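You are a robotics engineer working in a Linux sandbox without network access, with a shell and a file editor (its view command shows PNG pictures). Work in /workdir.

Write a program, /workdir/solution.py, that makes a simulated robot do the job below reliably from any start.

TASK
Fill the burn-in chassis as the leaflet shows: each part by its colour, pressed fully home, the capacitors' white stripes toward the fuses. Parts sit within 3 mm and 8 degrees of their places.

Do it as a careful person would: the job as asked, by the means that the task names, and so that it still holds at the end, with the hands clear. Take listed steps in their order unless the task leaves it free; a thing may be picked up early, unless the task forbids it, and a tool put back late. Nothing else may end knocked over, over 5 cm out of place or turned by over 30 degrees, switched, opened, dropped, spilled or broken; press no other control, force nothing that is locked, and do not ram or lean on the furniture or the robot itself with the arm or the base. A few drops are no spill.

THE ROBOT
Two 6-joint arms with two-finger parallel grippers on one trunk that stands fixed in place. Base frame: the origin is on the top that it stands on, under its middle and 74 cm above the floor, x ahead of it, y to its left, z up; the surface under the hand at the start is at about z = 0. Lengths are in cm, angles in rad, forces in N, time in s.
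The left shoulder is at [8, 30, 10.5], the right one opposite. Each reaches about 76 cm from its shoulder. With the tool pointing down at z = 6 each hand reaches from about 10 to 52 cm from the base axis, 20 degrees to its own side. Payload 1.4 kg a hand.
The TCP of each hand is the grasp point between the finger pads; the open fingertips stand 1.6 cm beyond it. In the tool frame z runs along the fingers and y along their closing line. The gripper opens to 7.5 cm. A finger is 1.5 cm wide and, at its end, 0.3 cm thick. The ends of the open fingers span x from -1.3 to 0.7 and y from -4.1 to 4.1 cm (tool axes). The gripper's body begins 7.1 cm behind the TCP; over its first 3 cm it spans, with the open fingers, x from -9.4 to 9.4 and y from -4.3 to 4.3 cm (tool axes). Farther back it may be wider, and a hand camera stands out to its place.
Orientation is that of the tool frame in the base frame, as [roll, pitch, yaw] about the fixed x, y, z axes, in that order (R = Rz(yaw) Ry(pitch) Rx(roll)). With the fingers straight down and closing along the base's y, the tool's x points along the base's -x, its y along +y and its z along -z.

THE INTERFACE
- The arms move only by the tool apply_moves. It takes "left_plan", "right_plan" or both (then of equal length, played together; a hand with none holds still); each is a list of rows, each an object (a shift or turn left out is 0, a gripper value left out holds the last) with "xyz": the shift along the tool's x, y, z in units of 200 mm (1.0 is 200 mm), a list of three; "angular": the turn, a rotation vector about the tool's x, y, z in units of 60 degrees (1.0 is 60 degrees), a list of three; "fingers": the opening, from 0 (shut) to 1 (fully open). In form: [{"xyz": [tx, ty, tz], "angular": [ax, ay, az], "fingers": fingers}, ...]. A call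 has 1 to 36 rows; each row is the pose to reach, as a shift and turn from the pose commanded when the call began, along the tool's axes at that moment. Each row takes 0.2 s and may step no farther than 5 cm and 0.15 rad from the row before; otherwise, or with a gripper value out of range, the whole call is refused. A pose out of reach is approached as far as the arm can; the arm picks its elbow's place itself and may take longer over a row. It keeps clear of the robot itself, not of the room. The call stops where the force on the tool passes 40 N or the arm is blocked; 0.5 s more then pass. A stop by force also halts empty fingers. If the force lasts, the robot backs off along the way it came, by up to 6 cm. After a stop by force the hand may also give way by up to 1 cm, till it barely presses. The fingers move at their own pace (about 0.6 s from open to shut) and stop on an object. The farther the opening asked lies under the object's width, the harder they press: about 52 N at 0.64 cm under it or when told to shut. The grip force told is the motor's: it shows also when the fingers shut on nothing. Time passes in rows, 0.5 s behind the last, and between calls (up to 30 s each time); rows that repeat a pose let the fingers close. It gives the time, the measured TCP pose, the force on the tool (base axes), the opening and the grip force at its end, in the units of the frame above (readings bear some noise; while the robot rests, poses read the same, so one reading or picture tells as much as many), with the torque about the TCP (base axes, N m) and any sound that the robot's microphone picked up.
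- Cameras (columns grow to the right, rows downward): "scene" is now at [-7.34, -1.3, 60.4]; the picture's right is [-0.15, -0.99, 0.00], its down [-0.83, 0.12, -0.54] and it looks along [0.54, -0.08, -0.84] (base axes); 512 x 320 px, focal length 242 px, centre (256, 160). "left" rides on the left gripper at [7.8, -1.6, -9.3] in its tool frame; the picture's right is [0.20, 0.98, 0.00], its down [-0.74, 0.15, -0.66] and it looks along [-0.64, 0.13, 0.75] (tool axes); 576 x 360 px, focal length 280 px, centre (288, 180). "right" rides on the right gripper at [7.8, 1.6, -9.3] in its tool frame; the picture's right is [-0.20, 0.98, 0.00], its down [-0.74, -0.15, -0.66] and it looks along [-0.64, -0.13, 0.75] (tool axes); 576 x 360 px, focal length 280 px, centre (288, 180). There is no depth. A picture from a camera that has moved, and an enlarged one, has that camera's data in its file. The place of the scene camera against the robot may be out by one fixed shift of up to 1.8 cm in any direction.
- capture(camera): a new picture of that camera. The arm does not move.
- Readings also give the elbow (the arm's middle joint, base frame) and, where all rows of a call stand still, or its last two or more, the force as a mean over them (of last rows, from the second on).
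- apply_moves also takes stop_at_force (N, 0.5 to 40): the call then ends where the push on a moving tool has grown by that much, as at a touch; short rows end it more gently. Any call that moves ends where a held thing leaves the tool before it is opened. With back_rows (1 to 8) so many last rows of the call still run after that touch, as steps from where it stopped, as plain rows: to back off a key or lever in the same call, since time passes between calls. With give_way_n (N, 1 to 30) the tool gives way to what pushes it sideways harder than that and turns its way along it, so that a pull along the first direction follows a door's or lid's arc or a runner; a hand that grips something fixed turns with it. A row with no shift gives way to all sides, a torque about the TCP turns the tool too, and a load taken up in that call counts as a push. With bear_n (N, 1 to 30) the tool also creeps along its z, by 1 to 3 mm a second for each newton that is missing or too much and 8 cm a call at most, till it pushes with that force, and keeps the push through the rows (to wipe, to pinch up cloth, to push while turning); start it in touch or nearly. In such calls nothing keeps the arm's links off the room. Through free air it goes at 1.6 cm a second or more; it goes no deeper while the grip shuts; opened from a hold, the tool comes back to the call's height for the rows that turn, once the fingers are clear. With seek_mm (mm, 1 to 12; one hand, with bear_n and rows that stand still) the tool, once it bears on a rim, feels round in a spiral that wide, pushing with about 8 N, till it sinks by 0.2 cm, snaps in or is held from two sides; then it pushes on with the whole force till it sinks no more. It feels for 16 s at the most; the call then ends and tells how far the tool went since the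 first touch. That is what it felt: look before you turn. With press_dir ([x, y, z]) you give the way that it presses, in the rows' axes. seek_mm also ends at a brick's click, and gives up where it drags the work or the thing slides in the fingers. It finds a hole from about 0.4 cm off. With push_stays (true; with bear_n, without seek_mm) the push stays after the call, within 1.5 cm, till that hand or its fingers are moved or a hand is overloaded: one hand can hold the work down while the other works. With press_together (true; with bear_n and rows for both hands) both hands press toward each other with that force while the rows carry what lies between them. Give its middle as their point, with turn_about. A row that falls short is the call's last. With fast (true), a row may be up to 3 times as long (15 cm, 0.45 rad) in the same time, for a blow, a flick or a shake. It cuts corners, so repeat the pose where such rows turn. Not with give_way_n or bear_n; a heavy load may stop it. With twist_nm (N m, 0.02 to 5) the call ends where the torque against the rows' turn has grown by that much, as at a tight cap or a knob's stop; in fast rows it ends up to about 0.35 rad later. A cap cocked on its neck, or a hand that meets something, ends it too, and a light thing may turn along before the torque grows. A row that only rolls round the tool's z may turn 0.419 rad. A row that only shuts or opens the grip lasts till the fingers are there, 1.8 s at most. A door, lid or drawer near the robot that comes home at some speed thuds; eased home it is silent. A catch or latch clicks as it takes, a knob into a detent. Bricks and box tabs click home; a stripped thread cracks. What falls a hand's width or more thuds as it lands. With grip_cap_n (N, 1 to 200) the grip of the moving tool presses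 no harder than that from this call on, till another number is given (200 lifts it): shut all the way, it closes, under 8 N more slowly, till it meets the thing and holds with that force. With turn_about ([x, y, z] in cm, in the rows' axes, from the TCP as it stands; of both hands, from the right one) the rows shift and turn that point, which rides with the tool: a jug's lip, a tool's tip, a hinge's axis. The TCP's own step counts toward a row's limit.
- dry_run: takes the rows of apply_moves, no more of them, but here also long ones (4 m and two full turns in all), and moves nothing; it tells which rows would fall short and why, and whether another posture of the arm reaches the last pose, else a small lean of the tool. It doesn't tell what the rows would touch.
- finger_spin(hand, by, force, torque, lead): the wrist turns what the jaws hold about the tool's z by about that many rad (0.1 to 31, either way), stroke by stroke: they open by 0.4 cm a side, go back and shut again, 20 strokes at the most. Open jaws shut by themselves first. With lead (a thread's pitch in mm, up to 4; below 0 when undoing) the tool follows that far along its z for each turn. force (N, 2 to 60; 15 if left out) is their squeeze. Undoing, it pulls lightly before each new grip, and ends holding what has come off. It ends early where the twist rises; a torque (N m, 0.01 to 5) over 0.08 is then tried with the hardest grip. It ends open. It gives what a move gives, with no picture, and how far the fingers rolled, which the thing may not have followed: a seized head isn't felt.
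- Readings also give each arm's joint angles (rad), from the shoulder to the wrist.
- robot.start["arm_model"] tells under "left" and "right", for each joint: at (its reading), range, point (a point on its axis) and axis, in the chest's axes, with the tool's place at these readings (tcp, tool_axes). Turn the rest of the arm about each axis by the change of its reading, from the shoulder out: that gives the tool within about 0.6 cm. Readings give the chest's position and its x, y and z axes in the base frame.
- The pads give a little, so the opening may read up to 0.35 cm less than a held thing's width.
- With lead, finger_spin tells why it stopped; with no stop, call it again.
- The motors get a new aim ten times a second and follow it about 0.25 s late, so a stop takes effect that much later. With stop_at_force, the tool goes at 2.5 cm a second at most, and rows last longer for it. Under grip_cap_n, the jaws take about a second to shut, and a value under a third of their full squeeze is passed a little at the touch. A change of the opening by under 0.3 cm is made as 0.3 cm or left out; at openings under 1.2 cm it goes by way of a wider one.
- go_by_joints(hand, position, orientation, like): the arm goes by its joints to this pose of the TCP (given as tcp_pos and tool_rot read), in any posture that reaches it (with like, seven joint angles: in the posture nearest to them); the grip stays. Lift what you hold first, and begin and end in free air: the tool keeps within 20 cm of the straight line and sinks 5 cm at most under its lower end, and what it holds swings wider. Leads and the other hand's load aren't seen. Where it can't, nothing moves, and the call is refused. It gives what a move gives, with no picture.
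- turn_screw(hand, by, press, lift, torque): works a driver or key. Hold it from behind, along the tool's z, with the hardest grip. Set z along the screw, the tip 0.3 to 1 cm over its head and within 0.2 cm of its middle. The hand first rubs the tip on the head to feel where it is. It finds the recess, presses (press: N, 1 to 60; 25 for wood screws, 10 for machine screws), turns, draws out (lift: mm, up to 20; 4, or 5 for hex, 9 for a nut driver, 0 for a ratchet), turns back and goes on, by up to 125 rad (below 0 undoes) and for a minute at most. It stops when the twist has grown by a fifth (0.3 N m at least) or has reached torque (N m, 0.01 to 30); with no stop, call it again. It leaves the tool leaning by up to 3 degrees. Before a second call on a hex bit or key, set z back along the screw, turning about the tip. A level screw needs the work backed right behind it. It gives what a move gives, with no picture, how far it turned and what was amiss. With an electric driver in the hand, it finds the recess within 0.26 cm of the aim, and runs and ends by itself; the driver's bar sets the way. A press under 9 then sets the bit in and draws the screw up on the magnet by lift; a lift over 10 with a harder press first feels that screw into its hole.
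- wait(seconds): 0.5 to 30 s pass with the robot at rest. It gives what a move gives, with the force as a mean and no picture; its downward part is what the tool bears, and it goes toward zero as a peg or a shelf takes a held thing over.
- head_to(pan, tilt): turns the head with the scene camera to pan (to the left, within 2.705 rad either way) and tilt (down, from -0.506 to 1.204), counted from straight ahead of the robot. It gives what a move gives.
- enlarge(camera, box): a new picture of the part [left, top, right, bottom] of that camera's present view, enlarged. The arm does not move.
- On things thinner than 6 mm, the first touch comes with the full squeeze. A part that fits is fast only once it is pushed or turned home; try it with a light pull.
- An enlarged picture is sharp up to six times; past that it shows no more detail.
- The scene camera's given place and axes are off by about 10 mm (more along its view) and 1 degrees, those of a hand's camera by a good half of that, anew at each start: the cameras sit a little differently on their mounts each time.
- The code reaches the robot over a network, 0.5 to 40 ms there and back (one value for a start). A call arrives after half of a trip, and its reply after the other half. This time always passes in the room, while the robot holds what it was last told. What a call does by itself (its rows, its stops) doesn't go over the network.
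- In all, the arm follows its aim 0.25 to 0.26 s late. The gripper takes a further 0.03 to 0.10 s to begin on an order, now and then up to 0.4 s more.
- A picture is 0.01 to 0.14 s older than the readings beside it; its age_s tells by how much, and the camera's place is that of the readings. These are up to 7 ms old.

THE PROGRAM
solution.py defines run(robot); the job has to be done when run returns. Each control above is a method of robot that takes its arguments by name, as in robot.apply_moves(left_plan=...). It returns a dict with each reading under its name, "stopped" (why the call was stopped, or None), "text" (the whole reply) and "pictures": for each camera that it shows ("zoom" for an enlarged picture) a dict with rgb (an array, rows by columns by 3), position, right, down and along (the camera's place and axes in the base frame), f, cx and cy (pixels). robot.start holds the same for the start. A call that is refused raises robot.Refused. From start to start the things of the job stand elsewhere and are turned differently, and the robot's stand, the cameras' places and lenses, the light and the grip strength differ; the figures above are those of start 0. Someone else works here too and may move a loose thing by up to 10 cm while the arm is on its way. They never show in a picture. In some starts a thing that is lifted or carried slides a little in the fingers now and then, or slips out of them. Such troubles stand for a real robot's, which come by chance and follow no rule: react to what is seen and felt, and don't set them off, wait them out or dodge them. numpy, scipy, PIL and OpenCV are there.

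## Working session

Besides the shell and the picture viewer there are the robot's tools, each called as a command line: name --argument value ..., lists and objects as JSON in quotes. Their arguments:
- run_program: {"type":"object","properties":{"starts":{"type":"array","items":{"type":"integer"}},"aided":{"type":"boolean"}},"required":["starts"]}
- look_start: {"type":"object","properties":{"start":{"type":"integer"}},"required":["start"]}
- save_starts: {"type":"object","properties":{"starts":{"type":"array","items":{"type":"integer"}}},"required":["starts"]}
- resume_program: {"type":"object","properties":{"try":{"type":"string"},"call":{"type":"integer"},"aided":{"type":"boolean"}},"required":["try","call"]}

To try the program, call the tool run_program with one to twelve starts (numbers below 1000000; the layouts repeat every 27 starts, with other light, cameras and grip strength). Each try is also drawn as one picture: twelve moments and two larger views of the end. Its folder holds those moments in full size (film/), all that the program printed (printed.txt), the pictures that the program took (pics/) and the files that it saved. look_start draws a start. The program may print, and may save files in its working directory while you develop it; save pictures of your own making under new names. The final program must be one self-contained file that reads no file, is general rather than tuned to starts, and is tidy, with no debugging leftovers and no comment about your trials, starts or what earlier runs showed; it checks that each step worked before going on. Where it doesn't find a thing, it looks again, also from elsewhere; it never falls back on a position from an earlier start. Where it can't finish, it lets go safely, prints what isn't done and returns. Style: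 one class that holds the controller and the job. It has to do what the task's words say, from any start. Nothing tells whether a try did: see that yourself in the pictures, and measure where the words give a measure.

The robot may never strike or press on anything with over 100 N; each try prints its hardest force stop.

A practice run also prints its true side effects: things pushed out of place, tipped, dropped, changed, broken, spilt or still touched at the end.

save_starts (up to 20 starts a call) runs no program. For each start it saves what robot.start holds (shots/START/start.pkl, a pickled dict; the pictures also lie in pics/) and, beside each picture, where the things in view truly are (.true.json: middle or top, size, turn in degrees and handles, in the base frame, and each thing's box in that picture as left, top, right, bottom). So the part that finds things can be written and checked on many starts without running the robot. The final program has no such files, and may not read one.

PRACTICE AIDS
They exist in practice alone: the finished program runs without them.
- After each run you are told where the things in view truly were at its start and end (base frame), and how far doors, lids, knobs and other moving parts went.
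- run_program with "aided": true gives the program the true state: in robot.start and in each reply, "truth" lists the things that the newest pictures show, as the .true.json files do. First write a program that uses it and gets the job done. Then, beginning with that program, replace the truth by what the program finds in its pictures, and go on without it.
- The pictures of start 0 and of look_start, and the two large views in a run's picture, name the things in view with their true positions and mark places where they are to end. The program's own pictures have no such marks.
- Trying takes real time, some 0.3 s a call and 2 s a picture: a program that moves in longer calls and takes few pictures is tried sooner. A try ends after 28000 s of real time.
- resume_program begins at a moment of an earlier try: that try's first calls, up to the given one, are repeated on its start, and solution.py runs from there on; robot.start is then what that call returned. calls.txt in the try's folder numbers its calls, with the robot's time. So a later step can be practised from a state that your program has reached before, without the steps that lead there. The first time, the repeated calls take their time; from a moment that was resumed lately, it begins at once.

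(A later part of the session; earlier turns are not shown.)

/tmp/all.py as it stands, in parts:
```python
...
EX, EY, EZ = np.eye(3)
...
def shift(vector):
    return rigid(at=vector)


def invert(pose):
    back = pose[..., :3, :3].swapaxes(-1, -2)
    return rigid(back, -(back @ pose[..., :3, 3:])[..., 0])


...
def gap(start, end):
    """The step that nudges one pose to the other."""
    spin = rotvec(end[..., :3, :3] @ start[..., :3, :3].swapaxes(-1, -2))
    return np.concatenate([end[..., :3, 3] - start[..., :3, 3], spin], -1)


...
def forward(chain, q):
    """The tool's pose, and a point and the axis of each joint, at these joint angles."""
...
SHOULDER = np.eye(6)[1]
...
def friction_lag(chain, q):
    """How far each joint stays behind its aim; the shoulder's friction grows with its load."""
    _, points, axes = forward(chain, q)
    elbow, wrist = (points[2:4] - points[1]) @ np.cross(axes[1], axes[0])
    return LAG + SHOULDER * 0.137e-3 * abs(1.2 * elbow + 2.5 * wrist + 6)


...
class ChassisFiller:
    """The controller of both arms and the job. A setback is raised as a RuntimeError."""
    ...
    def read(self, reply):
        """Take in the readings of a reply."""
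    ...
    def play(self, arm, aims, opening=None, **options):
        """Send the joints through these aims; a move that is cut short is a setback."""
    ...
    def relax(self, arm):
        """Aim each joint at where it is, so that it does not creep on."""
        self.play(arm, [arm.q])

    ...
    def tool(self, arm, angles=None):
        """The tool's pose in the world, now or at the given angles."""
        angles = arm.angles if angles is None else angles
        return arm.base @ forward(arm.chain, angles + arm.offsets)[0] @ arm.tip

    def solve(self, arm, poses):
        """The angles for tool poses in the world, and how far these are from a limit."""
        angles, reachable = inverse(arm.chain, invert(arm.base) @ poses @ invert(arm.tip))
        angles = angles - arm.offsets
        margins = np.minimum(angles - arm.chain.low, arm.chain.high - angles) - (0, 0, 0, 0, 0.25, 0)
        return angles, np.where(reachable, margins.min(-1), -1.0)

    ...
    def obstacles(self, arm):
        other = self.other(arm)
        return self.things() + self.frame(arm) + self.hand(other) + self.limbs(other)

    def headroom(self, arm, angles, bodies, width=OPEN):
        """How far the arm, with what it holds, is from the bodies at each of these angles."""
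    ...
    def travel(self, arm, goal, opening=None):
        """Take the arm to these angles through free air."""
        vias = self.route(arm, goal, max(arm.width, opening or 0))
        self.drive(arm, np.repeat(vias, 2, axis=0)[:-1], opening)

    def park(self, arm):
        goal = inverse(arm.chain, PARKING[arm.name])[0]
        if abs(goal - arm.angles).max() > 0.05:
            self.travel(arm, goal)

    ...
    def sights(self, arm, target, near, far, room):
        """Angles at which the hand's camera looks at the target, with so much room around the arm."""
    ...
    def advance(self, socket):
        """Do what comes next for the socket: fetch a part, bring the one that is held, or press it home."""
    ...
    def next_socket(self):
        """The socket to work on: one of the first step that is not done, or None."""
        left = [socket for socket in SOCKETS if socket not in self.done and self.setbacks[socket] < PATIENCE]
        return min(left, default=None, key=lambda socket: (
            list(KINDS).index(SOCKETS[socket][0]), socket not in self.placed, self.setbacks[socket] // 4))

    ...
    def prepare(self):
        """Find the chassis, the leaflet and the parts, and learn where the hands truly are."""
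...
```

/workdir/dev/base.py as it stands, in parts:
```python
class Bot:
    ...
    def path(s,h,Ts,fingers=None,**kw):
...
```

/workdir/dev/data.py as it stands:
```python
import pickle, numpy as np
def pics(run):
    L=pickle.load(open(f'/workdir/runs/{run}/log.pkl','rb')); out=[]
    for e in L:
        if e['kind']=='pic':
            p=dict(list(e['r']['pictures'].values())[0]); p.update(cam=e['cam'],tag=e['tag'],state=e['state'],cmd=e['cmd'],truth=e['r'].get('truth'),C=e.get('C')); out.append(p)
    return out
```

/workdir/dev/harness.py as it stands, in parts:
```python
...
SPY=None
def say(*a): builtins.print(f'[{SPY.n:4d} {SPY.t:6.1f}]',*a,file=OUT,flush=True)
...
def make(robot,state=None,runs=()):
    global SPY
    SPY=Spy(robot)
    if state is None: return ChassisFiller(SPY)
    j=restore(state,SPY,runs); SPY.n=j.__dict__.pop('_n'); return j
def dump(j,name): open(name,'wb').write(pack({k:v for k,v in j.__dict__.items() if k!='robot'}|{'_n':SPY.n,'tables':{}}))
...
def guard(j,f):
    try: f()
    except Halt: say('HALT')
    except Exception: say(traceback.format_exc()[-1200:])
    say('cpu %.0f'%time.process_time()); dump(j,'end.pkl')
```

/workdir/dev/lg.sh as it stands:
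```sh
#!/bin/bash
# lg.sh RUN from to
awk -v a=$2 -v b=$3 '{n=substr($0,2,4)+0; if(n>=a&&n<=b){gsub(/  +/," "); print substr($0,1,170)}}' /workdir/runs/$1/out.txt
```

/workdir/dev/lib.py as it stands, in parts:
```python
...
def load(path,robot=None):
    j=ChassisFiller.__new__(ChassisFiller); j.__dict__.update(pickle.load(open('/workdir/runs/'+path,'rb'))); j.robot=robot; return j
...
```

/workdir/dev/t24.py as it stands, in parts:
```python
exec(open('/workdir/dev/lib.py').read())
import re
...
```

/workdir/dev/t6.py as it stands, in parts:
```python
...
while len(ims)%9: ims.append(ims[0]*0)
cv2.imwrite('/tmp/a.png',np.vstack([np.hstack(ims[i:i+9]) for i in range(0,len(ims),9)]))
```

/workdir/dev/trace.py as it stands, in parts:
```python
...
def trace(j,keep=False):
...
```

```bash
cd /workdir && cat dev/x2.py; cat dev/mk.sh; dev/lg.sh 031_start8 872 912; grep -n "PASS\|PICK" runs/031_start8/out.txt | cut -c1-60 | sed -n 1,60p | tr '\n' ';' | sed 's/  */ /g' | cut -c1-1500
```

```text
class Stop(Exception): pass
def run(robot):
    t=robot.start['time_s']; state={157:'029_start16/s101.pkl',148:'029_start0/s102.pkl',227:'029_start0/s163.pkl'}[int(t)]
    j=make(robot,state); arm=j.holder(); part=arm.held; S=j.next_socket()
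    def rep(tag):
        c=j.home(S)[:3,3]+j._org
        t=min(SPY.truth,key=lambda t:length(np.array(t['centre'])-c))
        say(tag,'kin',gap(j.home(S),j.tool(arm)@part.pose)*[10,10,10,57,57,57],'F',arm.force,t['centre'],t['yaw'],t['tilt'],t['foot_top_z'])
    def push(point,f):
        spot=carry(forward(arm.chain,arm.q)[0],[point])[0]; aim=arm.q-f*jacobian(arm.chain,arm.q,spot)[2]/STIFFNESS
        j.play(arm,np.r_[np.linspace(arm.aim,aim,4)[1:],[aim]*2]); rep(f)
    def enter(arm,socket):
        tips,height=j.line_up(arm,socket,np.zeros(3)); rep('lined')
        j.sink(arm,tips,height+0.1,5); rep('sunk')
        for k in range(3): j.sink(arm,tips,.2,2); rep('sunk')
        for f in FORCES: push(tips[:3,3],f)
        j.relax(arm); rep('relaxed'); j.set_fingers(arm,arm.width+.8); rep('open'); j.look(arm)
        raise Stop
    j.enter=enter
    def go():
        try: j.seat(arm,S)
        except Stop: pass
    guard(j,go)
FORCES=(6,9,12,15,18,21,24,28,32,36)
#!/bin/bash
cd /workdir; if [ -z "$1" ]; then cat src/*.py > solution.py; else cat src/*.py dev/store.py dev/harness.py "$@" > solution.py; fi; python3 -m py_compile solution.py
[ 872 894.6] survey 12
[ 872 894.6] PICK C4 left blue [12.08 21.38 2.04] cost 3.98 onward 1.62 lean 120 roll 75 at [-0.77 0. 1.89] tilt 30 open 3.5
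[ 874 900.0] located blue capacitor [12.15 21.24 1.96] [-0.28 0.96 -0.02] m 0.93 err [ 0.23 0.15 -0.05]
[ 882 909.2] closed left w 2.35 lean 121 roll 59 at [-1.12 0. 2.19] miss [ 0.32 0.1 -0.12]
[ 884 911.1] held lean 122 roll 59 at [-1.09 -0.01 2.18] score 0.62 share 0.91 shown 0.83 moved 0.09
[ 884 911.1] err [ 0.14 0.17 -0.08]
[ 884 911.1] PASS left cost 1.20
[ 884 911.1] meeting [-0.67 -0.29 0.54 -1.05 0.95 0.69] lean 0 roll 90 at [0. 0. 1.87] room 0.78
[ 886 914.4] held lean 122 roll 63 at [-1.06 -0.01 2.12] score 0.61 share 0.96 shown 0.83 moved 0.14
[ 886 914.4] err [ 0.3 0.18 -0.06]
[ 888 918.8] offered [-0.22 -0.26 0.17 1.18 -1.19 -0.01]
[ 890 920.2] offered [ 0.03 0.12 -0.02 0.36 -0.22 0.21]
[ 895 926.3] ** Setback: the fingers did not get round the part
[ 899 936.7] held lean 122 roll 61 at [-1.08 -0.01 2.17] score 0.62 share 0.88 shown 0.89 moved 0.08
[ 899 936.7] err [0.19 0.03 0.08]
[ 899 936.7] PASS left cost 1.20
[ 899 936.7] meeting [-0.65 -0.38 0.65 -1.14 0.91 0.7 ] lean 0 roll 90 at [0. 0. 1.87] room 0.76
[ 901 940.7] held lean 123 roll 62 at [-1.06 -0.02 2.12] score 0.57 share 0.95 shown 0.83 moved 0.08
[ 901 940.7] err [ 0.17 0.17 -0.12]
[ 903 945.1] offered [-0.12 -0.19 0.16 0.92 -0.61 0.18]
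[ 905 946.7] offered [ 0.02 0.13 0.07 0.42 -0.19 0.03]
[ 910 953.0] ** Setback: the fingers did not get round the part
3:[ 75 111.3] PICK C1 right blue [ 4.45 -26.22 1.96] co;6:[ 85 131.4] PICK C1 right blue [ 4.66 -33.18 2.21] co;11:[ 97 148.9] PASS right cost 1.76;49:[ 175 243.9] PICK C2 left brown [23.55 26.34 1.41] cost;53:[ 191 263.4] PICK C2 left brown [23.77 26.48 1.42] cost;58:[ 203 281.8] PASS left cost 1.38;296:[ 809 812.6] PICK C3 left brown [-25.72 -11.06 1.29] ;300:[ 818 826.1] PICK C3 left brown [-25.72 -11.06 1.29] ;304:[ 828 841.4] PICK C3 left brown [-25.72 -11.06 1.29] ;310:[ 838 855.0] PICK C3 right brown [ 6.9 -21.51 2.68];314:[ 855 875.2] PICK C4 left blue [12.2 21.11 2.02] cost;318:[ 872 894.6] PICK C4 left blue [12.08 21.38 2.04] cost;323:[ 884 911.1] PASS left cost 1.20;332:[ 899 936.7] PASS left cost 1.20;341:[ 914 964.4] PASS left cost 1.20;350:[ 929 992.5] PASS left cost 1.20;359:[ 956 1036.8] PICK C2 right brown [ 7.09 -22.05 2.55];363:[ 973 1057.0] PICK C2 left brown [-25.72 -11.06 1.29] ;369:[ 984 1071.4] PICK C2 left brown [-25.72 -11.06 1.29] ;373:[ 994 1086.2] PICK C3 left brown [-25.72 -11.06 1.29] ;377:[1004 1101.2] PICK C3 right brown [ 7.26 -22.16 2.35];381:[1021 1121.2] PICK C3 left brown [-25.72 -11.06 1.29] ;387:[1030 1133.9] PICK C3 left brown [-25.72 -11.06 1.29] ;393:[1041 1148.2] PICK C4 left blue [-21.55 4.27 1.46] c;398:[1052 1165.5] PASS left cost 2.00;407:[1069 1194.9] PASS left cost 2.00;416:[1086 1226.7] PASS left cost 1.84;425:[1101 1256.2] PASS left cost 1.85;434:[1128 1296.8] PICK C2 right brown [ 7. -22.15 2.39];438:[1145 1317.1] PICK C2 r
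```

```bash
cd /workdir && cat > dev/x3.py <<'E'
def run(robot):
    t=robot.start['time_s']; state={385:'031_start13/s275.pkl',911:'031_start8/s884.pkl',149:'031_start23/s100.pkl'}[int(t)]
    j=make(robot,state); trace(j); SPY.limit=SPY.n+(11 if t>900 else 9)
    D=ChassisFiller.drive
    def drive(self,arm,path,opening=None):
        a0=arm.angles; T0=self.tool(arm); D(self,arm,path,opening)
        say(arm.name[0],len(path),'step',((path[-1]-a0)*1000).round(),'miss',((path[-1]-arm.angles)*1000).round(),'lag',((arm.aim-arm.q)*1000).round(),'tool',gap(np.eye(4),invert(self.tool(arm,path[-1]))@self.tool(arm))[:3],'F',arm.force.round())
    ChassisFiller.drive=drive
    def go():
        try: j.advance(j.next_socket() if t>900 else 'C2' if t>300 else 'C1')
        except RuntimeError as e: say(e)
        SPY.limit+=100
        arm=j.arms[t>900 or t<200]; j.drive(arm,[arm.angles-.15*SHOULDER] if t<900 else [j.solve(arm,j.tool(arm)@shift(-8*EZ))[0]])
        for k in range(3):
            j.play(arm,[arm.aim]*5); say('wait',((arm.aim-arm.q)*1000).round())
        a=arm.aim.copy()
        for s in (1,2,3,4,3,2,1,0,-1,-2,-3,-4,-3,-2,-1,0,1,2):
            j.play(arm,[a+s*.015]*2); say(s,((arm.aim-arm.q)*1000).round(),arm.force.round())
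    SPY.limit+=1
    guard(j,go)
E
dev/mk.sh dev/trace.py dev/x3.py
```

```text
(no output)
```

resume_program --try "031_start13" --call 275 --aided true

```text
start 13: the program crashed; ended at 386 s after 0 calls; force stops 1, the hardest at 40 N; side effects: none; picture: runs/032_start13/film.png
truly, at the start (base frame, cm): blue plug-in capacitor middle [55.2, 12.8, 1.3], turned 104.0 degrees; brown plug-in capacitor middle [50.6, 28.3, 2.1], turned 151.0 degrees; brown plug-in capacitor middle [49.6, -14.6, 2.1], turned 107.0 degrees; blue plug-in capacitor middle [41.6, -27.3, 2.0], turned 133.0 degrees; orange plug-in relay middle [50.3, 6.7, 2.1], turned -103.0 degrees; orange plug-in relay middle [43.3, 26.7, 2.1], turned -32.0 degrees; orange plug-in relay middle [38.5, -25.0, 3.6], turned -90.0 degrees; red shorting link middle [39.7, -36.6, 1.4], turned 12.0 degrees; red shorting link middle [30.5, -31.5, 3.1], turned -90.0 degrees; yellow blade fuse middle [30.5, -25.0, 3.1], turned -90.0 degrees; blue blade fuse middle [30.5, 13.0, 3.1], turned -90.0 degrees; yellow blade fuse middle [27.0, 19.1, 1.3], turned -143.0 degrees; blue blade fuse middle [21.7, 10.2, 1.3], turned 120.0 degrees; burn-in chassis middle [37.5, -6.0, 2.5], turned -90.0 degrees; burn-in kit board middle [36.5, -6.0, 1.3], turned -90.0 degrees; burn-in leaflet middle [63.5, -13.0, 13.3], turned -90.0 degrees
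truly, at the end (base frame, cm): blue plug-in capacitor middle [50.0, 1.4, 5.9], turned -108.0 degrees; brown plug-in capacitor middle [49.7, 28.9, 2.0], turned 149.0 degrees; brown plug-in capacitor middle [51.2, -16.7, 2.0], turned -68.0 degrees; blue plug-in capacitor middle [41.6, -27.4, 2.1], turned 133.0 degrees; orange plug-in relay middle [52.1, 6.8, 2.1], turned -64.0 degrees; orange plug-in relay middle [43.4, 26.6, 2.1], turned -32.0 degrees; orange plug-in relay middle [38.5, -25.0, 3.6], turned -68.0 degrees; red shorting link middle [39.7, -36.7, 1.4], turned 12.0 degrees; red shorting link middle [30.5, -31.6, 3.1], turned -90.0 degrees; yellow blade fuse middle [30.5, -25.1, 3.1], turned -90.0 degrees; blue blade fuse middle [30.5, 12.9, 3.1], turned -90.0 degrees; yellow blade fuse middle [27.0, 19.0, 1.3], turned -143.0 degrees; blue blade fuse middle [21.7, 10.1, 1.3], turned 120.0 degrees; burn-in kit board middle [36.5, -6.1, 1.3], turned -90.0 degrees; burn-in chassis middle [41.6, -7.3, 2.5], turned -108.0 degrees
Traceback (most recent call last):
  File "solution.py", line 2362, in run
    t=robot.start['time_s']; state={385:'031_start13/s275.pkl',911:'031_start8/s884.pkl',149:'031_start23/s100.pkl'}[int(t)]
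                                   ~~~~~~~~~~~~~~~~~~~~~~~~~~~~~~~~~~~~~~~~~~~~~~~~~~~~~~~~~~~~~~~~~~~~~~~~~~~~~~~~~^^^^^^^^
KeyError: 386
```

```bash
cd /workdir && sed -i "s/state={385:'031_start13\/s275.pkl',911:'031_start8\/s884.pkl',149:'031_start23\/s100.pkl'}\[int(t)\]/state='031_start8\/s884.pkl' if t>900 else '031_start13\/s275.pkl' if t>300 else '031_start23\/s100.pkl'/" dev/x3.py && head -3 dev/x3.py && dev/mk.sh dev/trace.py dev/x3.py; ls runs | tail -3
```

```text
def run(robot):
    t=robot.start['time_s']; state='031_start8/s884.pkl' if t>900 else '031_start13/s275.pkl' if t>300 else '031_start23/s100.pkl'
    j=make(robot,state); trace(j); SPY.limit=SPY.n+(11 if t>900 else 9)
031_start5
031_start8
032_start13
```

resume_program --try "031_start13" --call 275 --aided true

```text
start 13: the program ran to its end; ended at 405 s after 10 calls; force stops 0; side effects: burn board is still touched; burn capacitor1 is still touched; picture: runs/033_start13/film.png
truly, at the start (base frame, cm): blue plug-in capacitor middle [55.2, 12.8, 1.3], turned 104.0 degrees; brown plug-in capacitor middle [50.6, 28.3, 2.1], turned 151.0 degrees; brown plug-in capacitor middle [49.6, -14.6, 2.1], turned 107.0 degrees; blue plug-in capacitor middle [41.6, -27.3, 2.0], turned 133.0 degrees; orange plug-in relay middle [50.3, 6.7, 2.1], turned -103.0 degrees; orange plug-in relay middle [43.3, 26.7, 2.1], turned -32.0 degrees; orange plug-in relay middle [38.5, -25.0, 3.6], turned -90.0 degrees; red shorting link middle [39.7, -36.6, 1.4], turned 12.0 degrees; red shorting link middle [30.5, -31.5, 3.1], turned -90.0 degrees; yellow blade fuse middle [30.5, -25.0, 3.1], turned -90.0 degrees; blue blade fuse middle [30.5, 13.0, 3.1], turned -90.0 degrees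; yellow blade fuse middle [27.0, 19.1, 1.3], turned -143.0 degrees; blue blade fuse middle [21.7, 10.2, 1.3], turned 120.0 degrees; burn-in chassis middle [37.5, -6.0, 2.5], turned -90.0 degrees; burn-in kit board middle [36.5, -6.0, 1.3], turned -90.0 degrees; burn-in leaflet middle [63.5, -13.0, 13.3], turned -90.0 degrees
truly, at the end (base frame, cm): blue plug-in capacitor middle [50.0, 1.4, 5.9], turned -108.0 degrees; brown plug-in capacitor middle [49.2, 28.8, 2.0], turned 148.0 degrees; brown plug-in capacitor middle [51.2, -16.7, 2.0], turned -68.0 degrees; blue plug-in capacitor middle [41.6, -27.4, 2.1], turned 133.0 degrees; orange plug-in relay middle [52.1, 6.8, 2.1], turned -64.0 degrees; orange plug-in relay middle [43.4, 26.6, 2.1], turned -32.0 degrees; orange plug-in relay middle [38.5, -25.0, 3.6], turned -68.0 degrees; red shorting link middle [39.7, -36.7, 1.4], turned 12.0 degrees; red shorting link middle [30.5, -31.6, 3.1], turned -90.0 degrees; yellow blade fuse middle [30.5, -25.1, 3.1], turned -90.0 degrees; blue blade fuse middle [30.5, 12.9, 3.1], turned -90.0 degrees; yellow blade fuse middle [27.0, 19.0, 1.3], turned -143.0 degrees; blue blade fuse middle [21.7, 10.1, 1.3], turned 120.0 degrees; burn-in chassis middle [41.6, -7.3, 2.5], turned -108.0 degrees; burn-in kit board middle [36.5, -6.1, 1.3], turned -90.0 degrees
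```

```bash
cd /workdir && dev/lg.sh 033_start13 0 999
```

```text
[ 275 386.4] PICK C2 left brown [12.29 34.64 1.85] cost 2.76 onward 1.65 lean-105 roll-150 at [0.86 0. 1.33] tilt 22 open 4.1
[ 276 395.6] l 5 step [ 165. 945. -611. -70. 356. -863.] miss [ 7. -22. -41. 22. -6. 9.] lag [ 13. 3. -57. 9. 6. -3.] tool [0.28 0.64 1.77] F [-5. -3. -1.]
[ 277 395.6] located brown capacitor [12.17 34.69 1.97] [0.52 0.86 0.01] m 0.72 err [ 0.2 0.16 -0.02]
[ 279 398.7] l 1 step [ -7. -21. 51. -79. 8. 4.] miss [ 9. -21. -38. 10. -7. 5.] lag [ 3. -45. -22. -3. 5. 17.] tool [0.63 0.82 1.64] F [10. 3. -0.]
[ 280 399.8] l 2 step [ 12. -43. 0. -25. 0. 0.] miss [ 6. -9. -20. 27. -0. 1.] lag [ 12. -33. -42. 14. 4. 18.] tool [0. 0.14 0.9 ] F [10. 2. 0.]
[ 281 400.9] l 2 step [ 0. -25. 0. 6. -20. -12.] miss [ -0. -4. -7. 12. -10. 6.] lag [ 12. -28. -48. 25. -22. -6.] tool [-0.02 -0.06 0.28] F [10. 3. 0.]
[ 283 402.5] l 4 step [-19. 54. -6. -19. 2. 2.] miss [ -3. 14. -22. 16. -3. 9.] lag [ -9. 38. -38. 3. 9. 21.] tool [ 0.04 0.1 -0.09] F [-3. 3. 7.]
[ 284 403.6] l 2 step [-3. 0. 0. -6. -5. 0.] miss [-3. -0. 0. -5. -8. -2.] lag [ -9. 38. -38. -18. -20. 19.] tool [ 0.07 0.05 -0.09] F [-7. 2. 8.]
[ 285 404.6] closed left w 2.41 lean-105 roll-150 at [0.79 0. 1.41] miss [0.09 0.34 0.01]
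[ 285 404.6] HALT
[ 285 404.6] cpu 7
```

```bash
cd /workdir && cat > dev/x4.py <<'E'
def run(robot):
    j=make(robot); L=[]; D=ChassisFiller.drive
    def drive(self,arm,path,opening=None):
        a0=arm.angles; q0=arm.q; D(self,arm,path,opening)
        L.append(dict(arm=arm.name,n=SPY.n,q0=q0,a0=a0,path=np.array(path),aim=arm.aim,q=arm.q,sense=arm.sense,F=arm.force,tag=TAG[0]))
    ChassisFiller.drive=drive; TAG=['prep']
    def go():
        j.prepare(); rng=np.random.default_rng(0)
        for arm in j.arms:
            for k in range(26):
                if k%3==2:
                    a,m=j.solve(arm,j.meetings[rng.integers(6000,size=300)]); a=a[m>.15]; a=a[j.headroom(arm,a,j.obstacles(arm))>5]
                else: a=j.sights(arm,np.array([rng.uniform(-15,14),-arm.side*rng.uniform(-10,32),0]),17,24,4.5)
                if not len(a): continue
                try:
                    TAG[0]='travel'; j.travel(arm,a[0]); TAG[0]='back'
                    j.drive(arm,np.linspace(arm.angles,arm.angles-.04*arm.sense,4)[1:]); TAG[0]='small'
                    for _ in range(2): j.drive(arm,np.linspace(arm.angles,arm.angles+rng.uniform(.004,.02,6)*rng.choice([-1,1],6),4)[1:]); j.relax(arm)
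                except (RuntimeError,robot.Refused) as e: say(e)
            TAG[0]='travel'; j.park(arm)
    guard(j,go); pickle.dump((L,{a.name:a.chain for a in j.arms}),open('lag.pkl','wb'))
E
dev/mk.sh dev/x4.py
```

```text
(no output)
```

run_program --starts '[13,8,23,5,3,25]'

```text
start 13: the program ran to its end; ended at 517 s after 316 calls; force stops 0; side effects: none; picture: runs/034_start13/film.png
truly, at the start (base frame, cm): blue plug-in capacitor middle [55.2, 12.8, 1.3], turned 104.0 degrees; brown plug-in capacitor middle [50.6, 28.3, 2.1], turned 151.0 degrees; brown plug-in capacitor middle [49.6, -14.6, 2.1], turned 107.0 degrees; blue plug-in capacitor middle [41.6, -27.3, 2.0], turned 133.0 degrees; orange plug-in relay middle [50.3, 6.7, 2.1], turned -103.0 degrees; orange plug-in relay middle [43.3, 26.7, 2.1], turned -32.0 degrees; orange plug-in relay middle [38.5, -25.0, 3.6], turned -90.0 degrees; red shorting link middle [39.7, -36.6, 1.4], turned 12.0 degrees; red shorting link middle [30.5, -31.5, 3.1], turned -90.0 degrees; yellow blade fuse middle [30.5, -25.0, 3.1], turned -90.0 degrees; blue blade fuse middle [30.5, 13.0, 3.1], turned -90.0 degrees; yellow blade fuse middle [27.0, 19.1, 1.3], turned -143.0 degrees; blue blade fuse middle [21.7, 10.2, 1.3], turned 120.0 degrees; burn-in chassis middle [37.5, -6.0, 2.5], turned -90.0 degrees; burn-in kit board middle [36.5, -6.0, 1.3], turned -90.0 degrees; burn-in leaflet middle [63.5, -13.0, 13.3], turned -90.0 degrees
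truly, at the end (base frame, cm): blue plug-in capacitor middle [55.2, 12.8, 1.3], turned 104.0 degrees; brown plug-in capacitor middle [50.6, 28.3, 2.1], turned 151.0 degrees; brown plug-in capacitor middle [49.6, -14.6, 2.1], turned 107.0 degrees; blue plug-in capacitor middle [41.6, -27.3, 2.0], turned 133.0 degrees; orange plug-in relay middle [50.3, 6.7, 2.1], turned -103.0 degrees; orange plug-in relay middle [43.3, 26.7, 2.1], turned -32.0 degrees; orange plug-in relay middle [38.5, -25.0, 3.6], turned -90.0 degrees; red shorting link middle [39.7, -36.6, 1.4], turned 12.0 degrees; red shorting link middle [30.5, -31.5, 3.1], turned -90.0 degrees; yellow blade fuse middle [30.5, -25.0, 3.1], turned -90.0 degrees; blue blade fuse middle [30.5, 13.0, 3.1], turned -90.0 degrees; yellow blade fuse middle [27.0, 19.1, 1.3], turned -143.0 degrees; blue blade fuse middle [21.7, 10.2, 1.3], turned 120.0 degrees; burn-in chassis middle [37.5, -6.0, 2.5], turned -90.0 degrees; burn-in kit board middle [36.5, -6.0, 1.3], turned -90.0 degrees

start 8: the program ran to its end; ended at 473 s after 291 calls; force stops 0; side effects: none; picture: runs/034_start8/film.png
truly, at the start (base frame, cm): blue plug-in capacitor middle [49.4, 5.5, 2.1], turned -161.0 degrees; brown plug-in capacitor middle [60.9, 10.1, 1.3], turned -37.0 degrees; brown plug-in capacitor middle [44.4, -37.8, 2.0], turned -90.0 degrees; blue plug-in capacitor middle [41.8, -41.7, 2.0], turned 165.0 degrees; orange plug-in relay middle [50.3, -2.5, 2.1], turned -73.0 degrees; orange plug-in relay middle [45.8, 19.4, 2.1], turned -26.0 degrees; orange plug-in relay middle [37.6, -31.9, 3.3], turned 12.0 degrees; red shorting link middle [50.9, -45.2, 1.4], turned -65.0 degrees; red shorting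 link middle [30.5, -41.5, 3.1], turned -90.0 degrees; yellow blade fuse middle [30.5, -35.0, 3.1], turned -90.0 degrees; blue blade fuse middle [30.2, 14.2, 1.3], turned -7.0 degrees; yellow blade fuse middle [30.7, 19.0, 1.3], turned -112.0 degrees; blue blade fuse middle [21.4, 7.9, 1.3], turned 43.0 degrees; burn-in chassis middle [37.5, -16.0, 2.5], turned -90.0 degrees; burn-in kit board middle [36.5, -16.0, 1.3], turned -90.0 degrees; burn-in leaflet middle [63.5, -23.0, 13.3], turned -90.0 degrees
truly, at the end (base frame, cm): blue plug-in capacitor middle [49.4, 5.5, 2.1], turned -161.0 degrees; brown plug-in capacitor middle [60.9, 10.1, 1.3], turned -37.0 degrees; brown plug-in capacitor middle [44.4, -37.8, 2.0], turned -90.0 degrees; blue plug-in capacitor middle [41.8, -41.7, 2.0], turned 165.0 degrees; orange plug-in relay middle [50.3, -2.5, 2.1], turned -73.0 degrees; orange plug-in relay middle [45.8, 19.4, 2.1], turned -26.0 degrees; orange plug-in relay middle [37.6, -31.9, 3.3], turned 12.0 degrees; red shorting link middle [50.9, -45.2, 1.4], turned -65.0 degrees; red shorting link middle [30.5, -41.5, 3.1], turned -90.0 degrees; yellow blade fuse middle [30.5, -35.0, 3.1], turned -90.0 degrees; blue blade fuse middle [30.2, 14.2, 1.3], turned -7.0 degrees; yellow blade fuse middle [30.7, 19.0, 1.3], turned -112.0 degrees; blue blade fuse middle [21.4, 7.9, 1.3], turned 43.0 degrees

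start 23: the program ran to its end; ended at 542 s after 332 calls; force stops 0; side effects: none; picture: runs/034_start23/film.png
truly, at the start (base frame, cm): blue plug-in capacitor middle [36.3, -2.1, 2.0], turned 180.0 degrees; brown plug-in capacitor middle [36.5, 3.2, 2.1], turned 180.0 degrees; brown plug-in capacitor middle [44.7, -35.7, 2.1], turned 20.0 degrees; blue plug-in capacitor middle [44.6, -45.8, 2.0], turned -10.0 degrees; orange plug-in relay middle [44.8, -9.1, 2.1], turned -18.0 degrees; orange plug-in relay middle [36.3, 10.5, 2.1], turned 115.0 degrees; orange plug-in relay middle [33.5, -40.0, 3.6], turned -90.0 degrees; red shorting link middle [45.8, -51.4, 1.4], turned -67.0 degrees; blue blade fuse middle [26.5, 0.4, 2.4], turned 0.0 degrees; yellow blade fuse middle [16.2, 6.7, 1.3], turned -144.0 degrees; blue blade fuse middle [11.1, -1.9, 0.5], turned 28.0 degrees; burn-in chassis middle [32.5, -21.0, 2.5], turned -90.0 degrees; burn-in kit board middle [31.5, -21.0, 1.3], turned -90.0 degrees; burn-in leaflet middle [59.0, -32.4, 13.3], turned -90.0 degrees
truly, at the end (base frame, cm): blue plug-in capacitor middle [36.3, -2.1, 2.0], turned 180.0 degrees; brown plug-in capacitor middle [36.5, 3.2, 2.1], turned 180.0 degrees; brown plug-in capacitor middle [44.7, -35.7, 2.1], turned 20.0 degrees; blue plug-in capacitor middle [44.6, -45.8, 2.0], turned -10.0 degrees; orange plug-in relay middle [44.8, -9.1, 2.1], turned -18.0 degrees; orange plug-in relay middle [36.3, 10.5, 2.1], turned 115.0 degrees; orange plug-in relay middle [33.5, -40.0, 3.6], turned -90.0 degrees; red shorting link middle [45.8, -51.4, 1.4], turned -67.0 degrees; red shorting link middle [25.5, -46.5, 3.1], turned -90.0 degrees; yellow blade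 fuse middle [25.5, -40.0, 3.1], turned -90.0 degrees; blue blade fuse middle [26.5, 0.4, 2.4], turned 0.0 degrees; yellow blade fuse middle [16.2, 6.7, 1.3], turned -144.0 degrees; blue blade fuse middle [11.1, -1.9, 0.5], turned 28.0 degrees; burn-in chassis middle [32.5, -21.0, 2.5], turned -90.0 degrees; burn-in kit board middle [31.5, -21.0, 1.3], turned -90.0 degrees

start 5: the program ran to its end; ended at 540 s after 321 calls; force stops 0; side effects: none; picture: runs/034_start5/film.png
truly, at the start (base frame, cm): blue plug-in capacitor middle [50.3, -0.9, 2.1], turned -117.0 degrees; brown plug-in capacitor middle [51.6, 7.0, 2.1], turned -156.0 degrees; brown plug-in capacitor middle [49.9, -35.0, 2.0], turned 170.0 degrees; blue plug-in capacitor middle [41.4, -39.7, 2.0], turned -176.0 degrees; orange plug-in relay middle [38.5, 3.0, 3.6], turned -90.0 degrees; orange plug-in relay middle [38.4, 14.8, 2.1], turned -143.0 degrees; orange plug-in relay middle [38.5, -35.0, 3.6], turned -90.0 degrees; red shorting link middle [46.2, -49.0, 1.4], turned -55.0 degrees; red shorting link middle [34.8, -39.6, 1.4], turned 73.0 degrees; yellow blade fuse middle [30.5, -35.0, 3.1], turned -90.0 degrees; blue blade fuse middle [30.5, 3.0, 3.1], turned -90.0 degrees; yellow blade fuse middle [30.0, 16.8, 1.3], turned -106.0 degrees; blue blade fuse middle [20.0, 3.6, 1.1], turned -145.0 degrees; burn-in chassis middle [37.5, -16.0, 2.5], turned -90.0 degrees; burn-in kit board middle [36.5, -16.0, 1.3], turned -90.0 degrees; burn-in leaflet middle [63.5, -23.0, 13.3], turned -90.0 degrees
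truly, at the end (base frame, cm): blue plug-in capacitor middle [50.3, -0.9, 2.1], turned -117.0 degrees; brown plug-in capacitor middle [51.6, 7.0, 2.1], turned -156.0 degrees; brown plug-in capacitor middle [49.9, -35.0, 2.0], turned 170.0 degrees; blue plug-in capacitor middle [41.4, -39.7, 2.0], turned -176.0 degrees; orange plug-in relay middle [38.5, 3.0, 3.6], turned -90.0 degrees; orange plug-in relay middle [38.4, 14.8, 2.1], turned -143.0 degrees; orange plug-in relay middle [38.5, -35.0, 3.6], turned -90.0 degrees; red shorting link middle [46.2, -49.0, 1.4], turned -55.0 degrees; red shorting link middle [34.8, -39.6, 1.4], turned 73.0 degrees; yellow blade fuse middle [30.5, -35.0, 3.1], turned -90.0 degrees; blue blade fuse middle [30.5, 3.0, 3.1], turned -90.0 degrees; yellow blade fuse middle [30.0, 16.8, 1.3], turned -106.0 degrees; blue blade fuse middle [20.0, 3.6, 1.1], turned -145.0 degrees

start 3: the program ran to its end; ended at 600 s after 370 calls; force stops 0; side effects: none; picture: runs/034_start3/film.png
truly, at the start (base frame, cm): blue plug-in capacitor middle [56.4, 9.2, 1.3], turned 3.0 degrees; brown plug-in capacitor middle [41.9, 15.0, 2.0], turned -13.0 degrees; brown plug-in capacitor middle [46.5, -30.0, 4.2], turned 0.0 degrees; blue plug-in capacitor middle [40.4, -43.4, 2.1], turned -135.0 degrees; orange plug-in relay middle [50.2, -0.5, 2.1], turned -91.0 degrees; orange plug-in relay middle [32.3, 20.6, 2.1], turned -58.0 degrees; orange plug-in relay middle [38.5, -30.0, 3.6], turned -90.0 degrees; red shorting link middle [45.5, -40.7, 1.4], turned -139.0 degrees; red shorting link middle [30.5, -36.5, 3.1], turned -90.0 degrees; yellow blade fuse middle [30.5, -30.0, 3.1], turned -90.0 degrees; blue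 blade fuse middle [30.5, 8.0, 3.1], turned -90.0 degrees; yellow blade fuse middle [30.5, 14.5, 3.1], turned -90.0 degrees; blue blade fuse middle [25.0, 8.0, 3.1], turned -90.0 degrees; burn-in chassis middle [37.5, -11.0, 2.5], turned -90.0 degrees; burn-in kit board middle [36.5, -11.0, 1.3], turned -90.0 degrees; burn-in leaflet middle [63.5, -18.0, 13.3], turned -90.0 degrees
truly, at the end (base frame, cm): blue plug-in capacitor middle [56.4, 9.2, 1.3], turned 3.0 degrees; brown plug-in capacitor middle [41.9, 15.0, 2.0], turned -13.0 degrees; brown plug-in capacitor middle [46.5, -30.0, 4.2], turned 0.0 degrees; blue plug-in capacitor middle [40.4, -43.4, 2.1], turned -135.0 degrees; orange plug-in relay middle [50.2, -0.5, 2.1], turned -91.0 degrees; orange plug-in relay middle [32.3, 20.6, 2.1], turned -58.0 degrees; orange plug-in relay middle [38.5, -30.0, 3.6], turned -90.0 degrees; red shorting link middle [45.5, -40.7, 1.4], turned -139.0 degrees; red shorting link middle [30.5, -36.5, 3.1], turned -90.0 degrees; yellow blade fuse middle [30.5, -30.0, 3.1], turned -90.0 degrees; blue blade fuse middle [30.5, 8.0, 3.1], turned -90.0 degrees; yellow blade fuse middle [30.5, 14.5, 3.1], turned -90.0 degrees; blue blade fuse middle [25.0, 8.0, 3.1], turned -90.0 degrees

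start 25: the program ran to its end; ended at 528 s after 327 calls; force stops 0; side effects: none; picture: runs/034_start25/film.png
truly, at the start (base frame, cm): blue plug-in capacitor middle [45.1, -2.7, 2.1], turned -169.0 degrees; brown plug-in capacitor middle [40.2, 10.8, 3.8], turned 8.0 degrees; brown plug-in capacitor middle [44.6, -28.0, 2.0], turned -173.0 degrees; blue plug-in capacitor middle [37.8, -37.3, 2.2], turned 126.0 degrees; orange plug-in relay middle [33.5, 8.0, 3.6], turned -90.0 degrees; orange plug-in relay middle [33.5, 22.2, 2.1], turned -100.0 degrees; orange plug-in relay middle [30.3, -32.1, 2.5], turned -40.0 degrees; red shorting link middle [45.6, -36.6, 1.4], turned -108.0 degrees; red shorting link middle [31.7, -45.9, 1.4], turned 77.0 degrees; yellow blade fuse middle [25.5, -30.0, 3.1], turned -90.0 degrees; blue blade fuse middle [25.5, 8.0, 3.1], turned -90.0 degrees; yellow blade fuse middle [25.5, 14.5, 3.1], turned -90.0 degrees; blue blade fuse middle [15.2, 8.7, 1.2], turned -59.0 degrees; burn-in leaflet middle [58.9, -20.2, 13.3], turned -91.0 degrees; burn-in chassis middle [32.5, -11.0, 2.5], turned -90.0 degrees; burn-in kit board middle [31.5, -11.0, 1.3], turned -90.0 degrees
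truly, at the end (base frame, cm): blue plug-in capacitor middle [45.1, -2.7, 2.1], turned -169.0 degrees; brown plug-in capacitor middle [40.2, 10.8, 3.8], turned 8.0 degrees; brown plug-in capacitor middle [44.6, -28.0, 2.0], turned -173.0 degrees; blue plug-in capacitor middle [37.8, -37.3, 2.2], turned 126.0 degrees; orange plug-in relay middle [33.5, 8.0, 3.6], turned -90.0 degrees; orange plug-in relay middle [33.5, 22.2, 2.1], turned -100.0 degrees; orange plug-in relay middle [30.3, -32.1, 2.5], turned -40.0 degrees; red shorting link middle [45.6, -36.6, 1.4], turned -108.0 degrees; red shorting link middle [31.7, -45.9, 1.4], turned 77.0 degrees; yellow blade fuse middle [25.5, -30.0, 3.1], turned -90.0 degrees; blue blade fuse middle [25.5, 8.0, 3.1], turned -90.0 degrees; yellow blade fuse middle [25.5, 14.5, 3.1], turned -90.0 degrees; blue blade fuse middle [15.2, 8.7, 1.2], turned -59.0 degrees
```

```bash
cd /workdir && cat > dev/t25.py <<'E'
exec(open('/workdir/dev/lib.py').read())
W,H=200,150; img=np.full((12*H//1,6*W,3),255,np.uint8); r=0
for s in (13,8,23,5,3,25):
    L,ch=pickle.load(open(f'/workdir/runs/034_start{s}/lag.pkl','rb'))
    for a in ('left','right'):
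        D=[d for d in L if d['arm']==a and d['tag'] in('travel','prep','back')]
        q=np.array([d['q'] for d in D]); e=np.array([d['aim']-d['q'] for d in D])*1000; sn=np.array([d['sense'] for d in D]); mv=np.array([abs(d['q']-d['q0'])>.015 for d in D])
        for i in range(6):
            o=np.array([i*W,r*H]); cv2.rectangle(img,tuple(o),tuple(o+(W,H)),(0,0,0)); cv2.line(img,tuple(o+(0,H//2)),tuple(o+(W,H//2)),(200,200,200))
            cv2.putText(img,f'{s}{a[0]} J{i+1}',tuple(o+(3,12)),0,.4,(0,0,0))
            x=(q[:,i]-q[:,i].min())/np.ptp(q[:,i])*(W-10)+5
            for k in np.flatnonzero(mv[:,i]): cv2.circle(img,(int(o[0]+x[k]),int(o[1]+H/2-e[k,i]*1.25)),2,(0,0,255) if sn[k,i]>0 else (255,0,0),-1)
        r+=1
cv2.imwrite('/tmp/a.png',img)
E
python3 dev/t25.py
```

```text
(no output)
```

View /tmp/a.png

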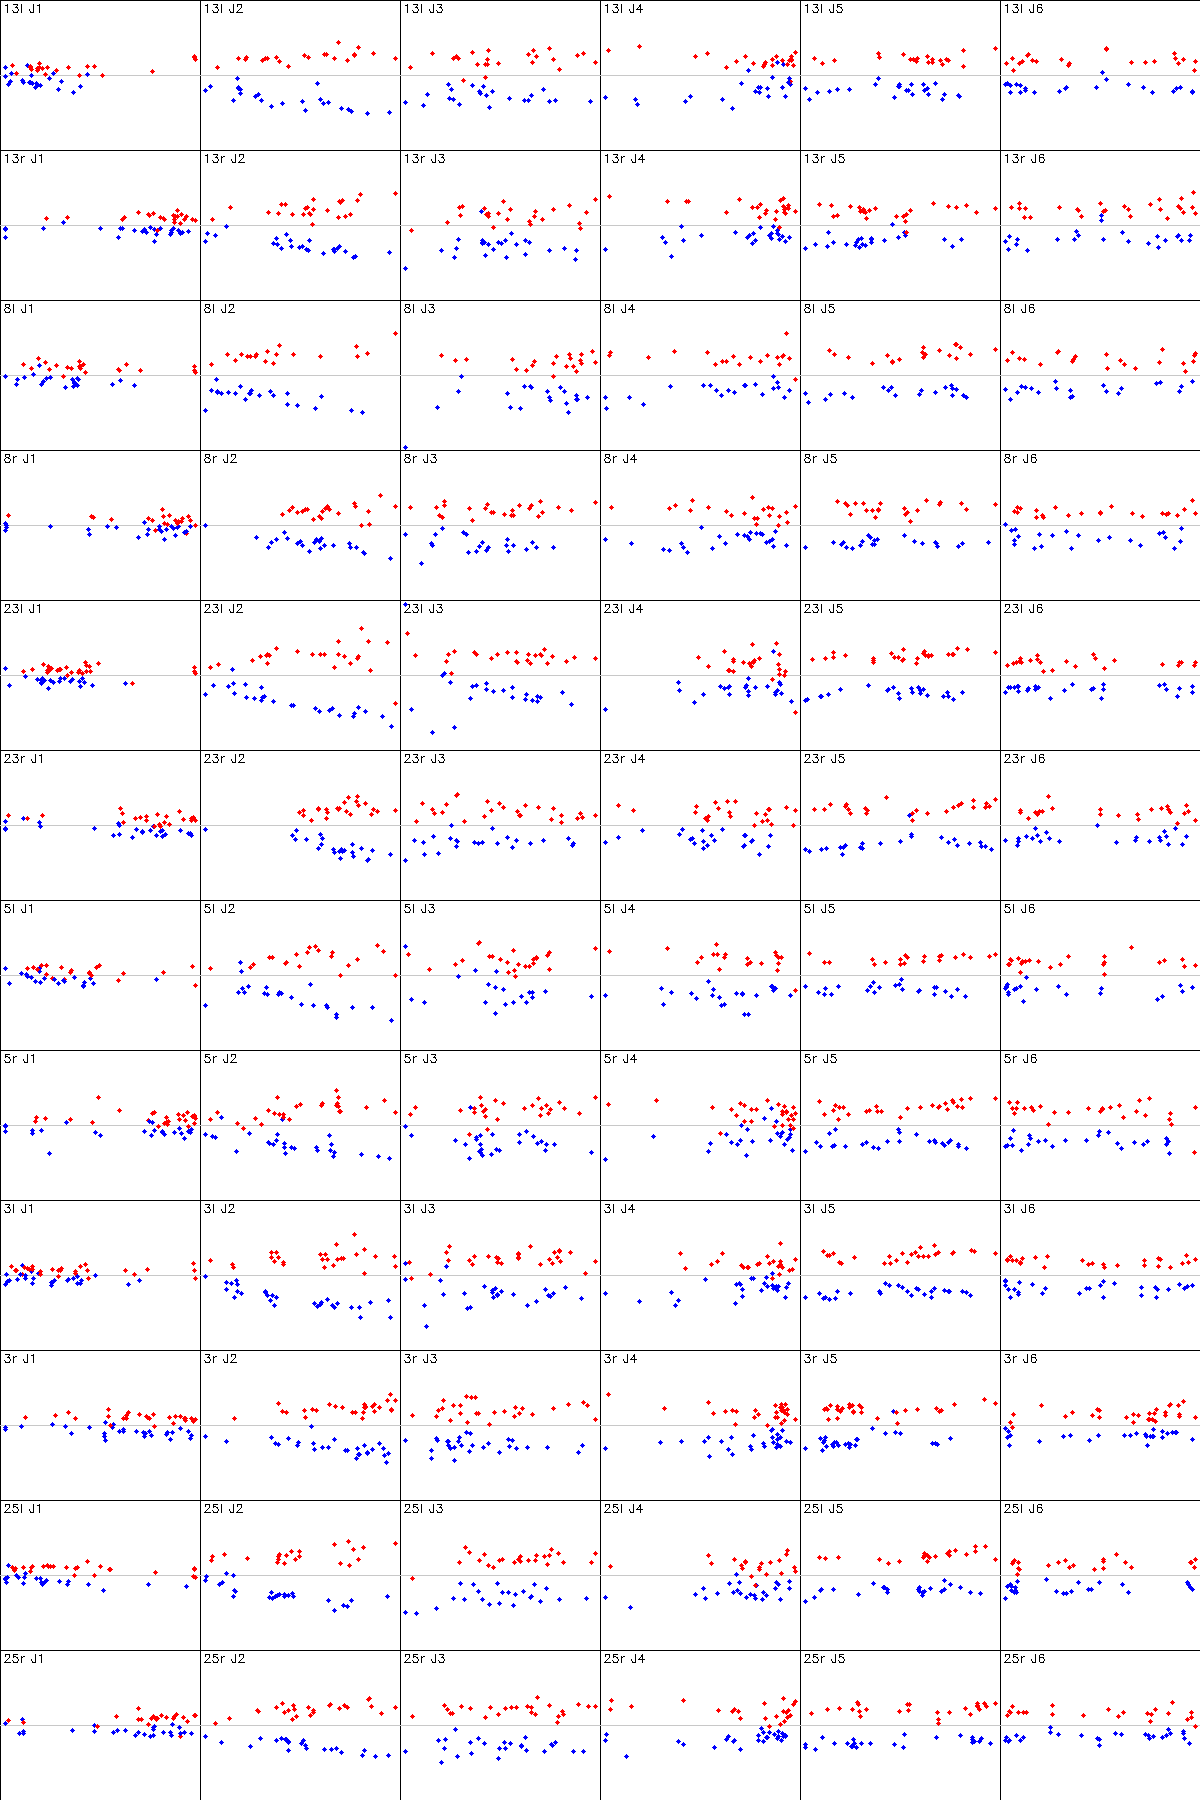

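```bash
cd /workdir && cat > dev/t26.py <<'E'
exec(open('/workdir/dev/lib.py').read())
import re
class U2(pickle.Unpickler):
    def persistent_load(s,p): return None
def desync(a):
    return gap(forward(a.chain,a.aim)[0],forward(a.chain,a.q+a.sense*friction_lag(a.chain,a.q))[0])*[10,10,10,1000,1000,1000]
for run,k,top in [x.split(',') for x in sys.argv[1:]]:
    d=f'/workdir/runs/{run}'; last=None; print(run,k); out=[]
    for l in open(d+'/out.txt'):
        if not l.startswith('['): continue
        n=int(l[1:5])
        if n>int(top): break
        if '!!' in l: out.append(f'{n}!!')
        if any('] '+w in l for w in('PASS','SEAT','PICK')):
            a=U2(open(f'{d}/s{n}.pkl','rb')).load()['arms'][int(k)]
            if last is None or abs(a.aim-last).max()>1e-6: out.append(f'{n}:'+','.join('%d'%x for x in desync(a)))
            last=a.aim
    print('  '.join(out))
E
python3 dev/t26.py 031_start13,0,700 031_start13,1,700 031_start8,1,1000 031_start23,1,600 031_start16,1,700
```

```text
031_start13 0
74:0,0,1,-7,-1,9  90:0,0,0,0,4,3  119:-1,0,-5,1,14,1  137:1,1,-1,4,3,5  159:-2,1,-2,4,4,2  177:0,0,0,1,0,0  184!!  260:-8,-4,-8,-14,50,5  275:-5,-2,-7,-13,39,7  295:-7,-4,-6,-19,38,0  322:-6,-5,-11,-20,43,0  340:-6,-2,-5,-16,36,1  357:-4,-2,-6,-19,34,0  374:-6,-2,-6,-13,43,3  391:-4,-3,-7,-13,34,3  408:-6,-4,-7,-14,41,4  486:-3,-1,-6,-15,31,6  520:-4,-2,-6,-15,35,6  551:-3,-2,-4,-14,28,6  569:-4,-4,-7,-19,33,0  586:-5,-2,-6,-15,29,4  604:-5,-2,-5,-13,34,4  621:-2,-3,-7,-13,37,1  641:-4,-5,-6,-18,46,1  658:-3,-3,-4,-21,27,0  677:-5,-2,-6,-15,37,4  694:-6,-3,-5,-18,39,1
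031_start13 1
74:0,0,0,3,0,-6  108:-1,2,-2,11,3,-2  137:-1,1,-3,-2,9,6  142:0,-4,-1,0,7,-3  159:-2,0,0,2,10,-1  177:-2,0,-5,-12,5,3  184!!  186:-7,-1,-17,-34,44,20  260:-1,1,-2,4,-4,4  424:3,-3,-6,-9,9,-21  457:0,0,0,3,1,5  468:0,0,-1,-3,10,-7  486:0,-1,-3,-7,9,1  503:0,0,-1,-3,2,-2  520:0,0,0,-3,5,0  551:1,0,-1,3,6,-3
031_start8 1
75:0,-1,2,4,-1,-9  85:-1,0,-2,1,2,-3  97:-1,1,-2,6,9,-4  114:-1,2,1,9,2,-3  147!!  222:-2,1,0,-7,-12,13  366:-4,1,1,-3,-14,15  510:-2,2,1,-8,-8,15  654:-2,4,0,-8,-5,12  809:0,1,3,-9,-3,11  810!!  819!!  829!!  831!!  855:0,7,-4,36,-2,4  899:3,7,-4,34,-5,10  973:1,7,-3,35,-6,4  974!!  976!!  985!!  995!!
031_start23 1
73:0,0,0,11,-10,-14  91:-1,0,-2,7,6,0  117:0,1,-1,9,-1,-4  146:-1,0,-1,3,7,4  163:-1,1,0,-4,0,-1  191!!  220:0,-2,0,-9,-17,-5  237:1,-3,-1,-4,-9,-13  295:4,-2,0,-4,-7,-3  324:3,-1,0,-5,-3,4  352:4,-1,0,-2,-4,-4  364:4,-3,0,-2,-9,-6  378:2,-4,-3,-8,-13,-9  395:1,-2,0,-9,-12,-9  413:2,0,-4,-11,-15,11  473:4,-2,0,0,1,-8  485:4,-4,-1,-7,-5,-7  502:2,-4,0,-7,-11,-8  557!!  559!!  578:4,-5,-1,-9,-6,-10  580!!  582!!  600:4,-2,0,0,-8,-7
031_start16 1
74:0,0,-1,5,0,-2  103:0,0,-2,-5,9,-5  140:0,0,0,-6,2,-2  152:0,0,-2,0,11,4  194:0,0,11,10,-27,-2  207:-2,0,-2,4,8,-3  225:0,1,0,0,5,0  268:-1,0,0,0,3,14  280:0,1,-3,7,7,2  297:0,0,0,-1,0,-2  315:0,0,0,-1,8,0  349:0,0,0,0,2,1  362:-1,3,-2,9,7,-3  380:0,0,-1,-2,6,0  420:0,0,-1,-1,7,2  434:-1,1,-2,13,3,-4  452:0,0,0,-6,6,-6  480:0,0,-1,-3,6,16  493:-1,0,-2,4,11,6  507:-4,0,-3,-4,21,0  525:0,0,-1,14,2,1  540:0,0,-1,-1,-3,5  597:0,0,0,1,4,2  609:0,1,0,8,1,-6
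```

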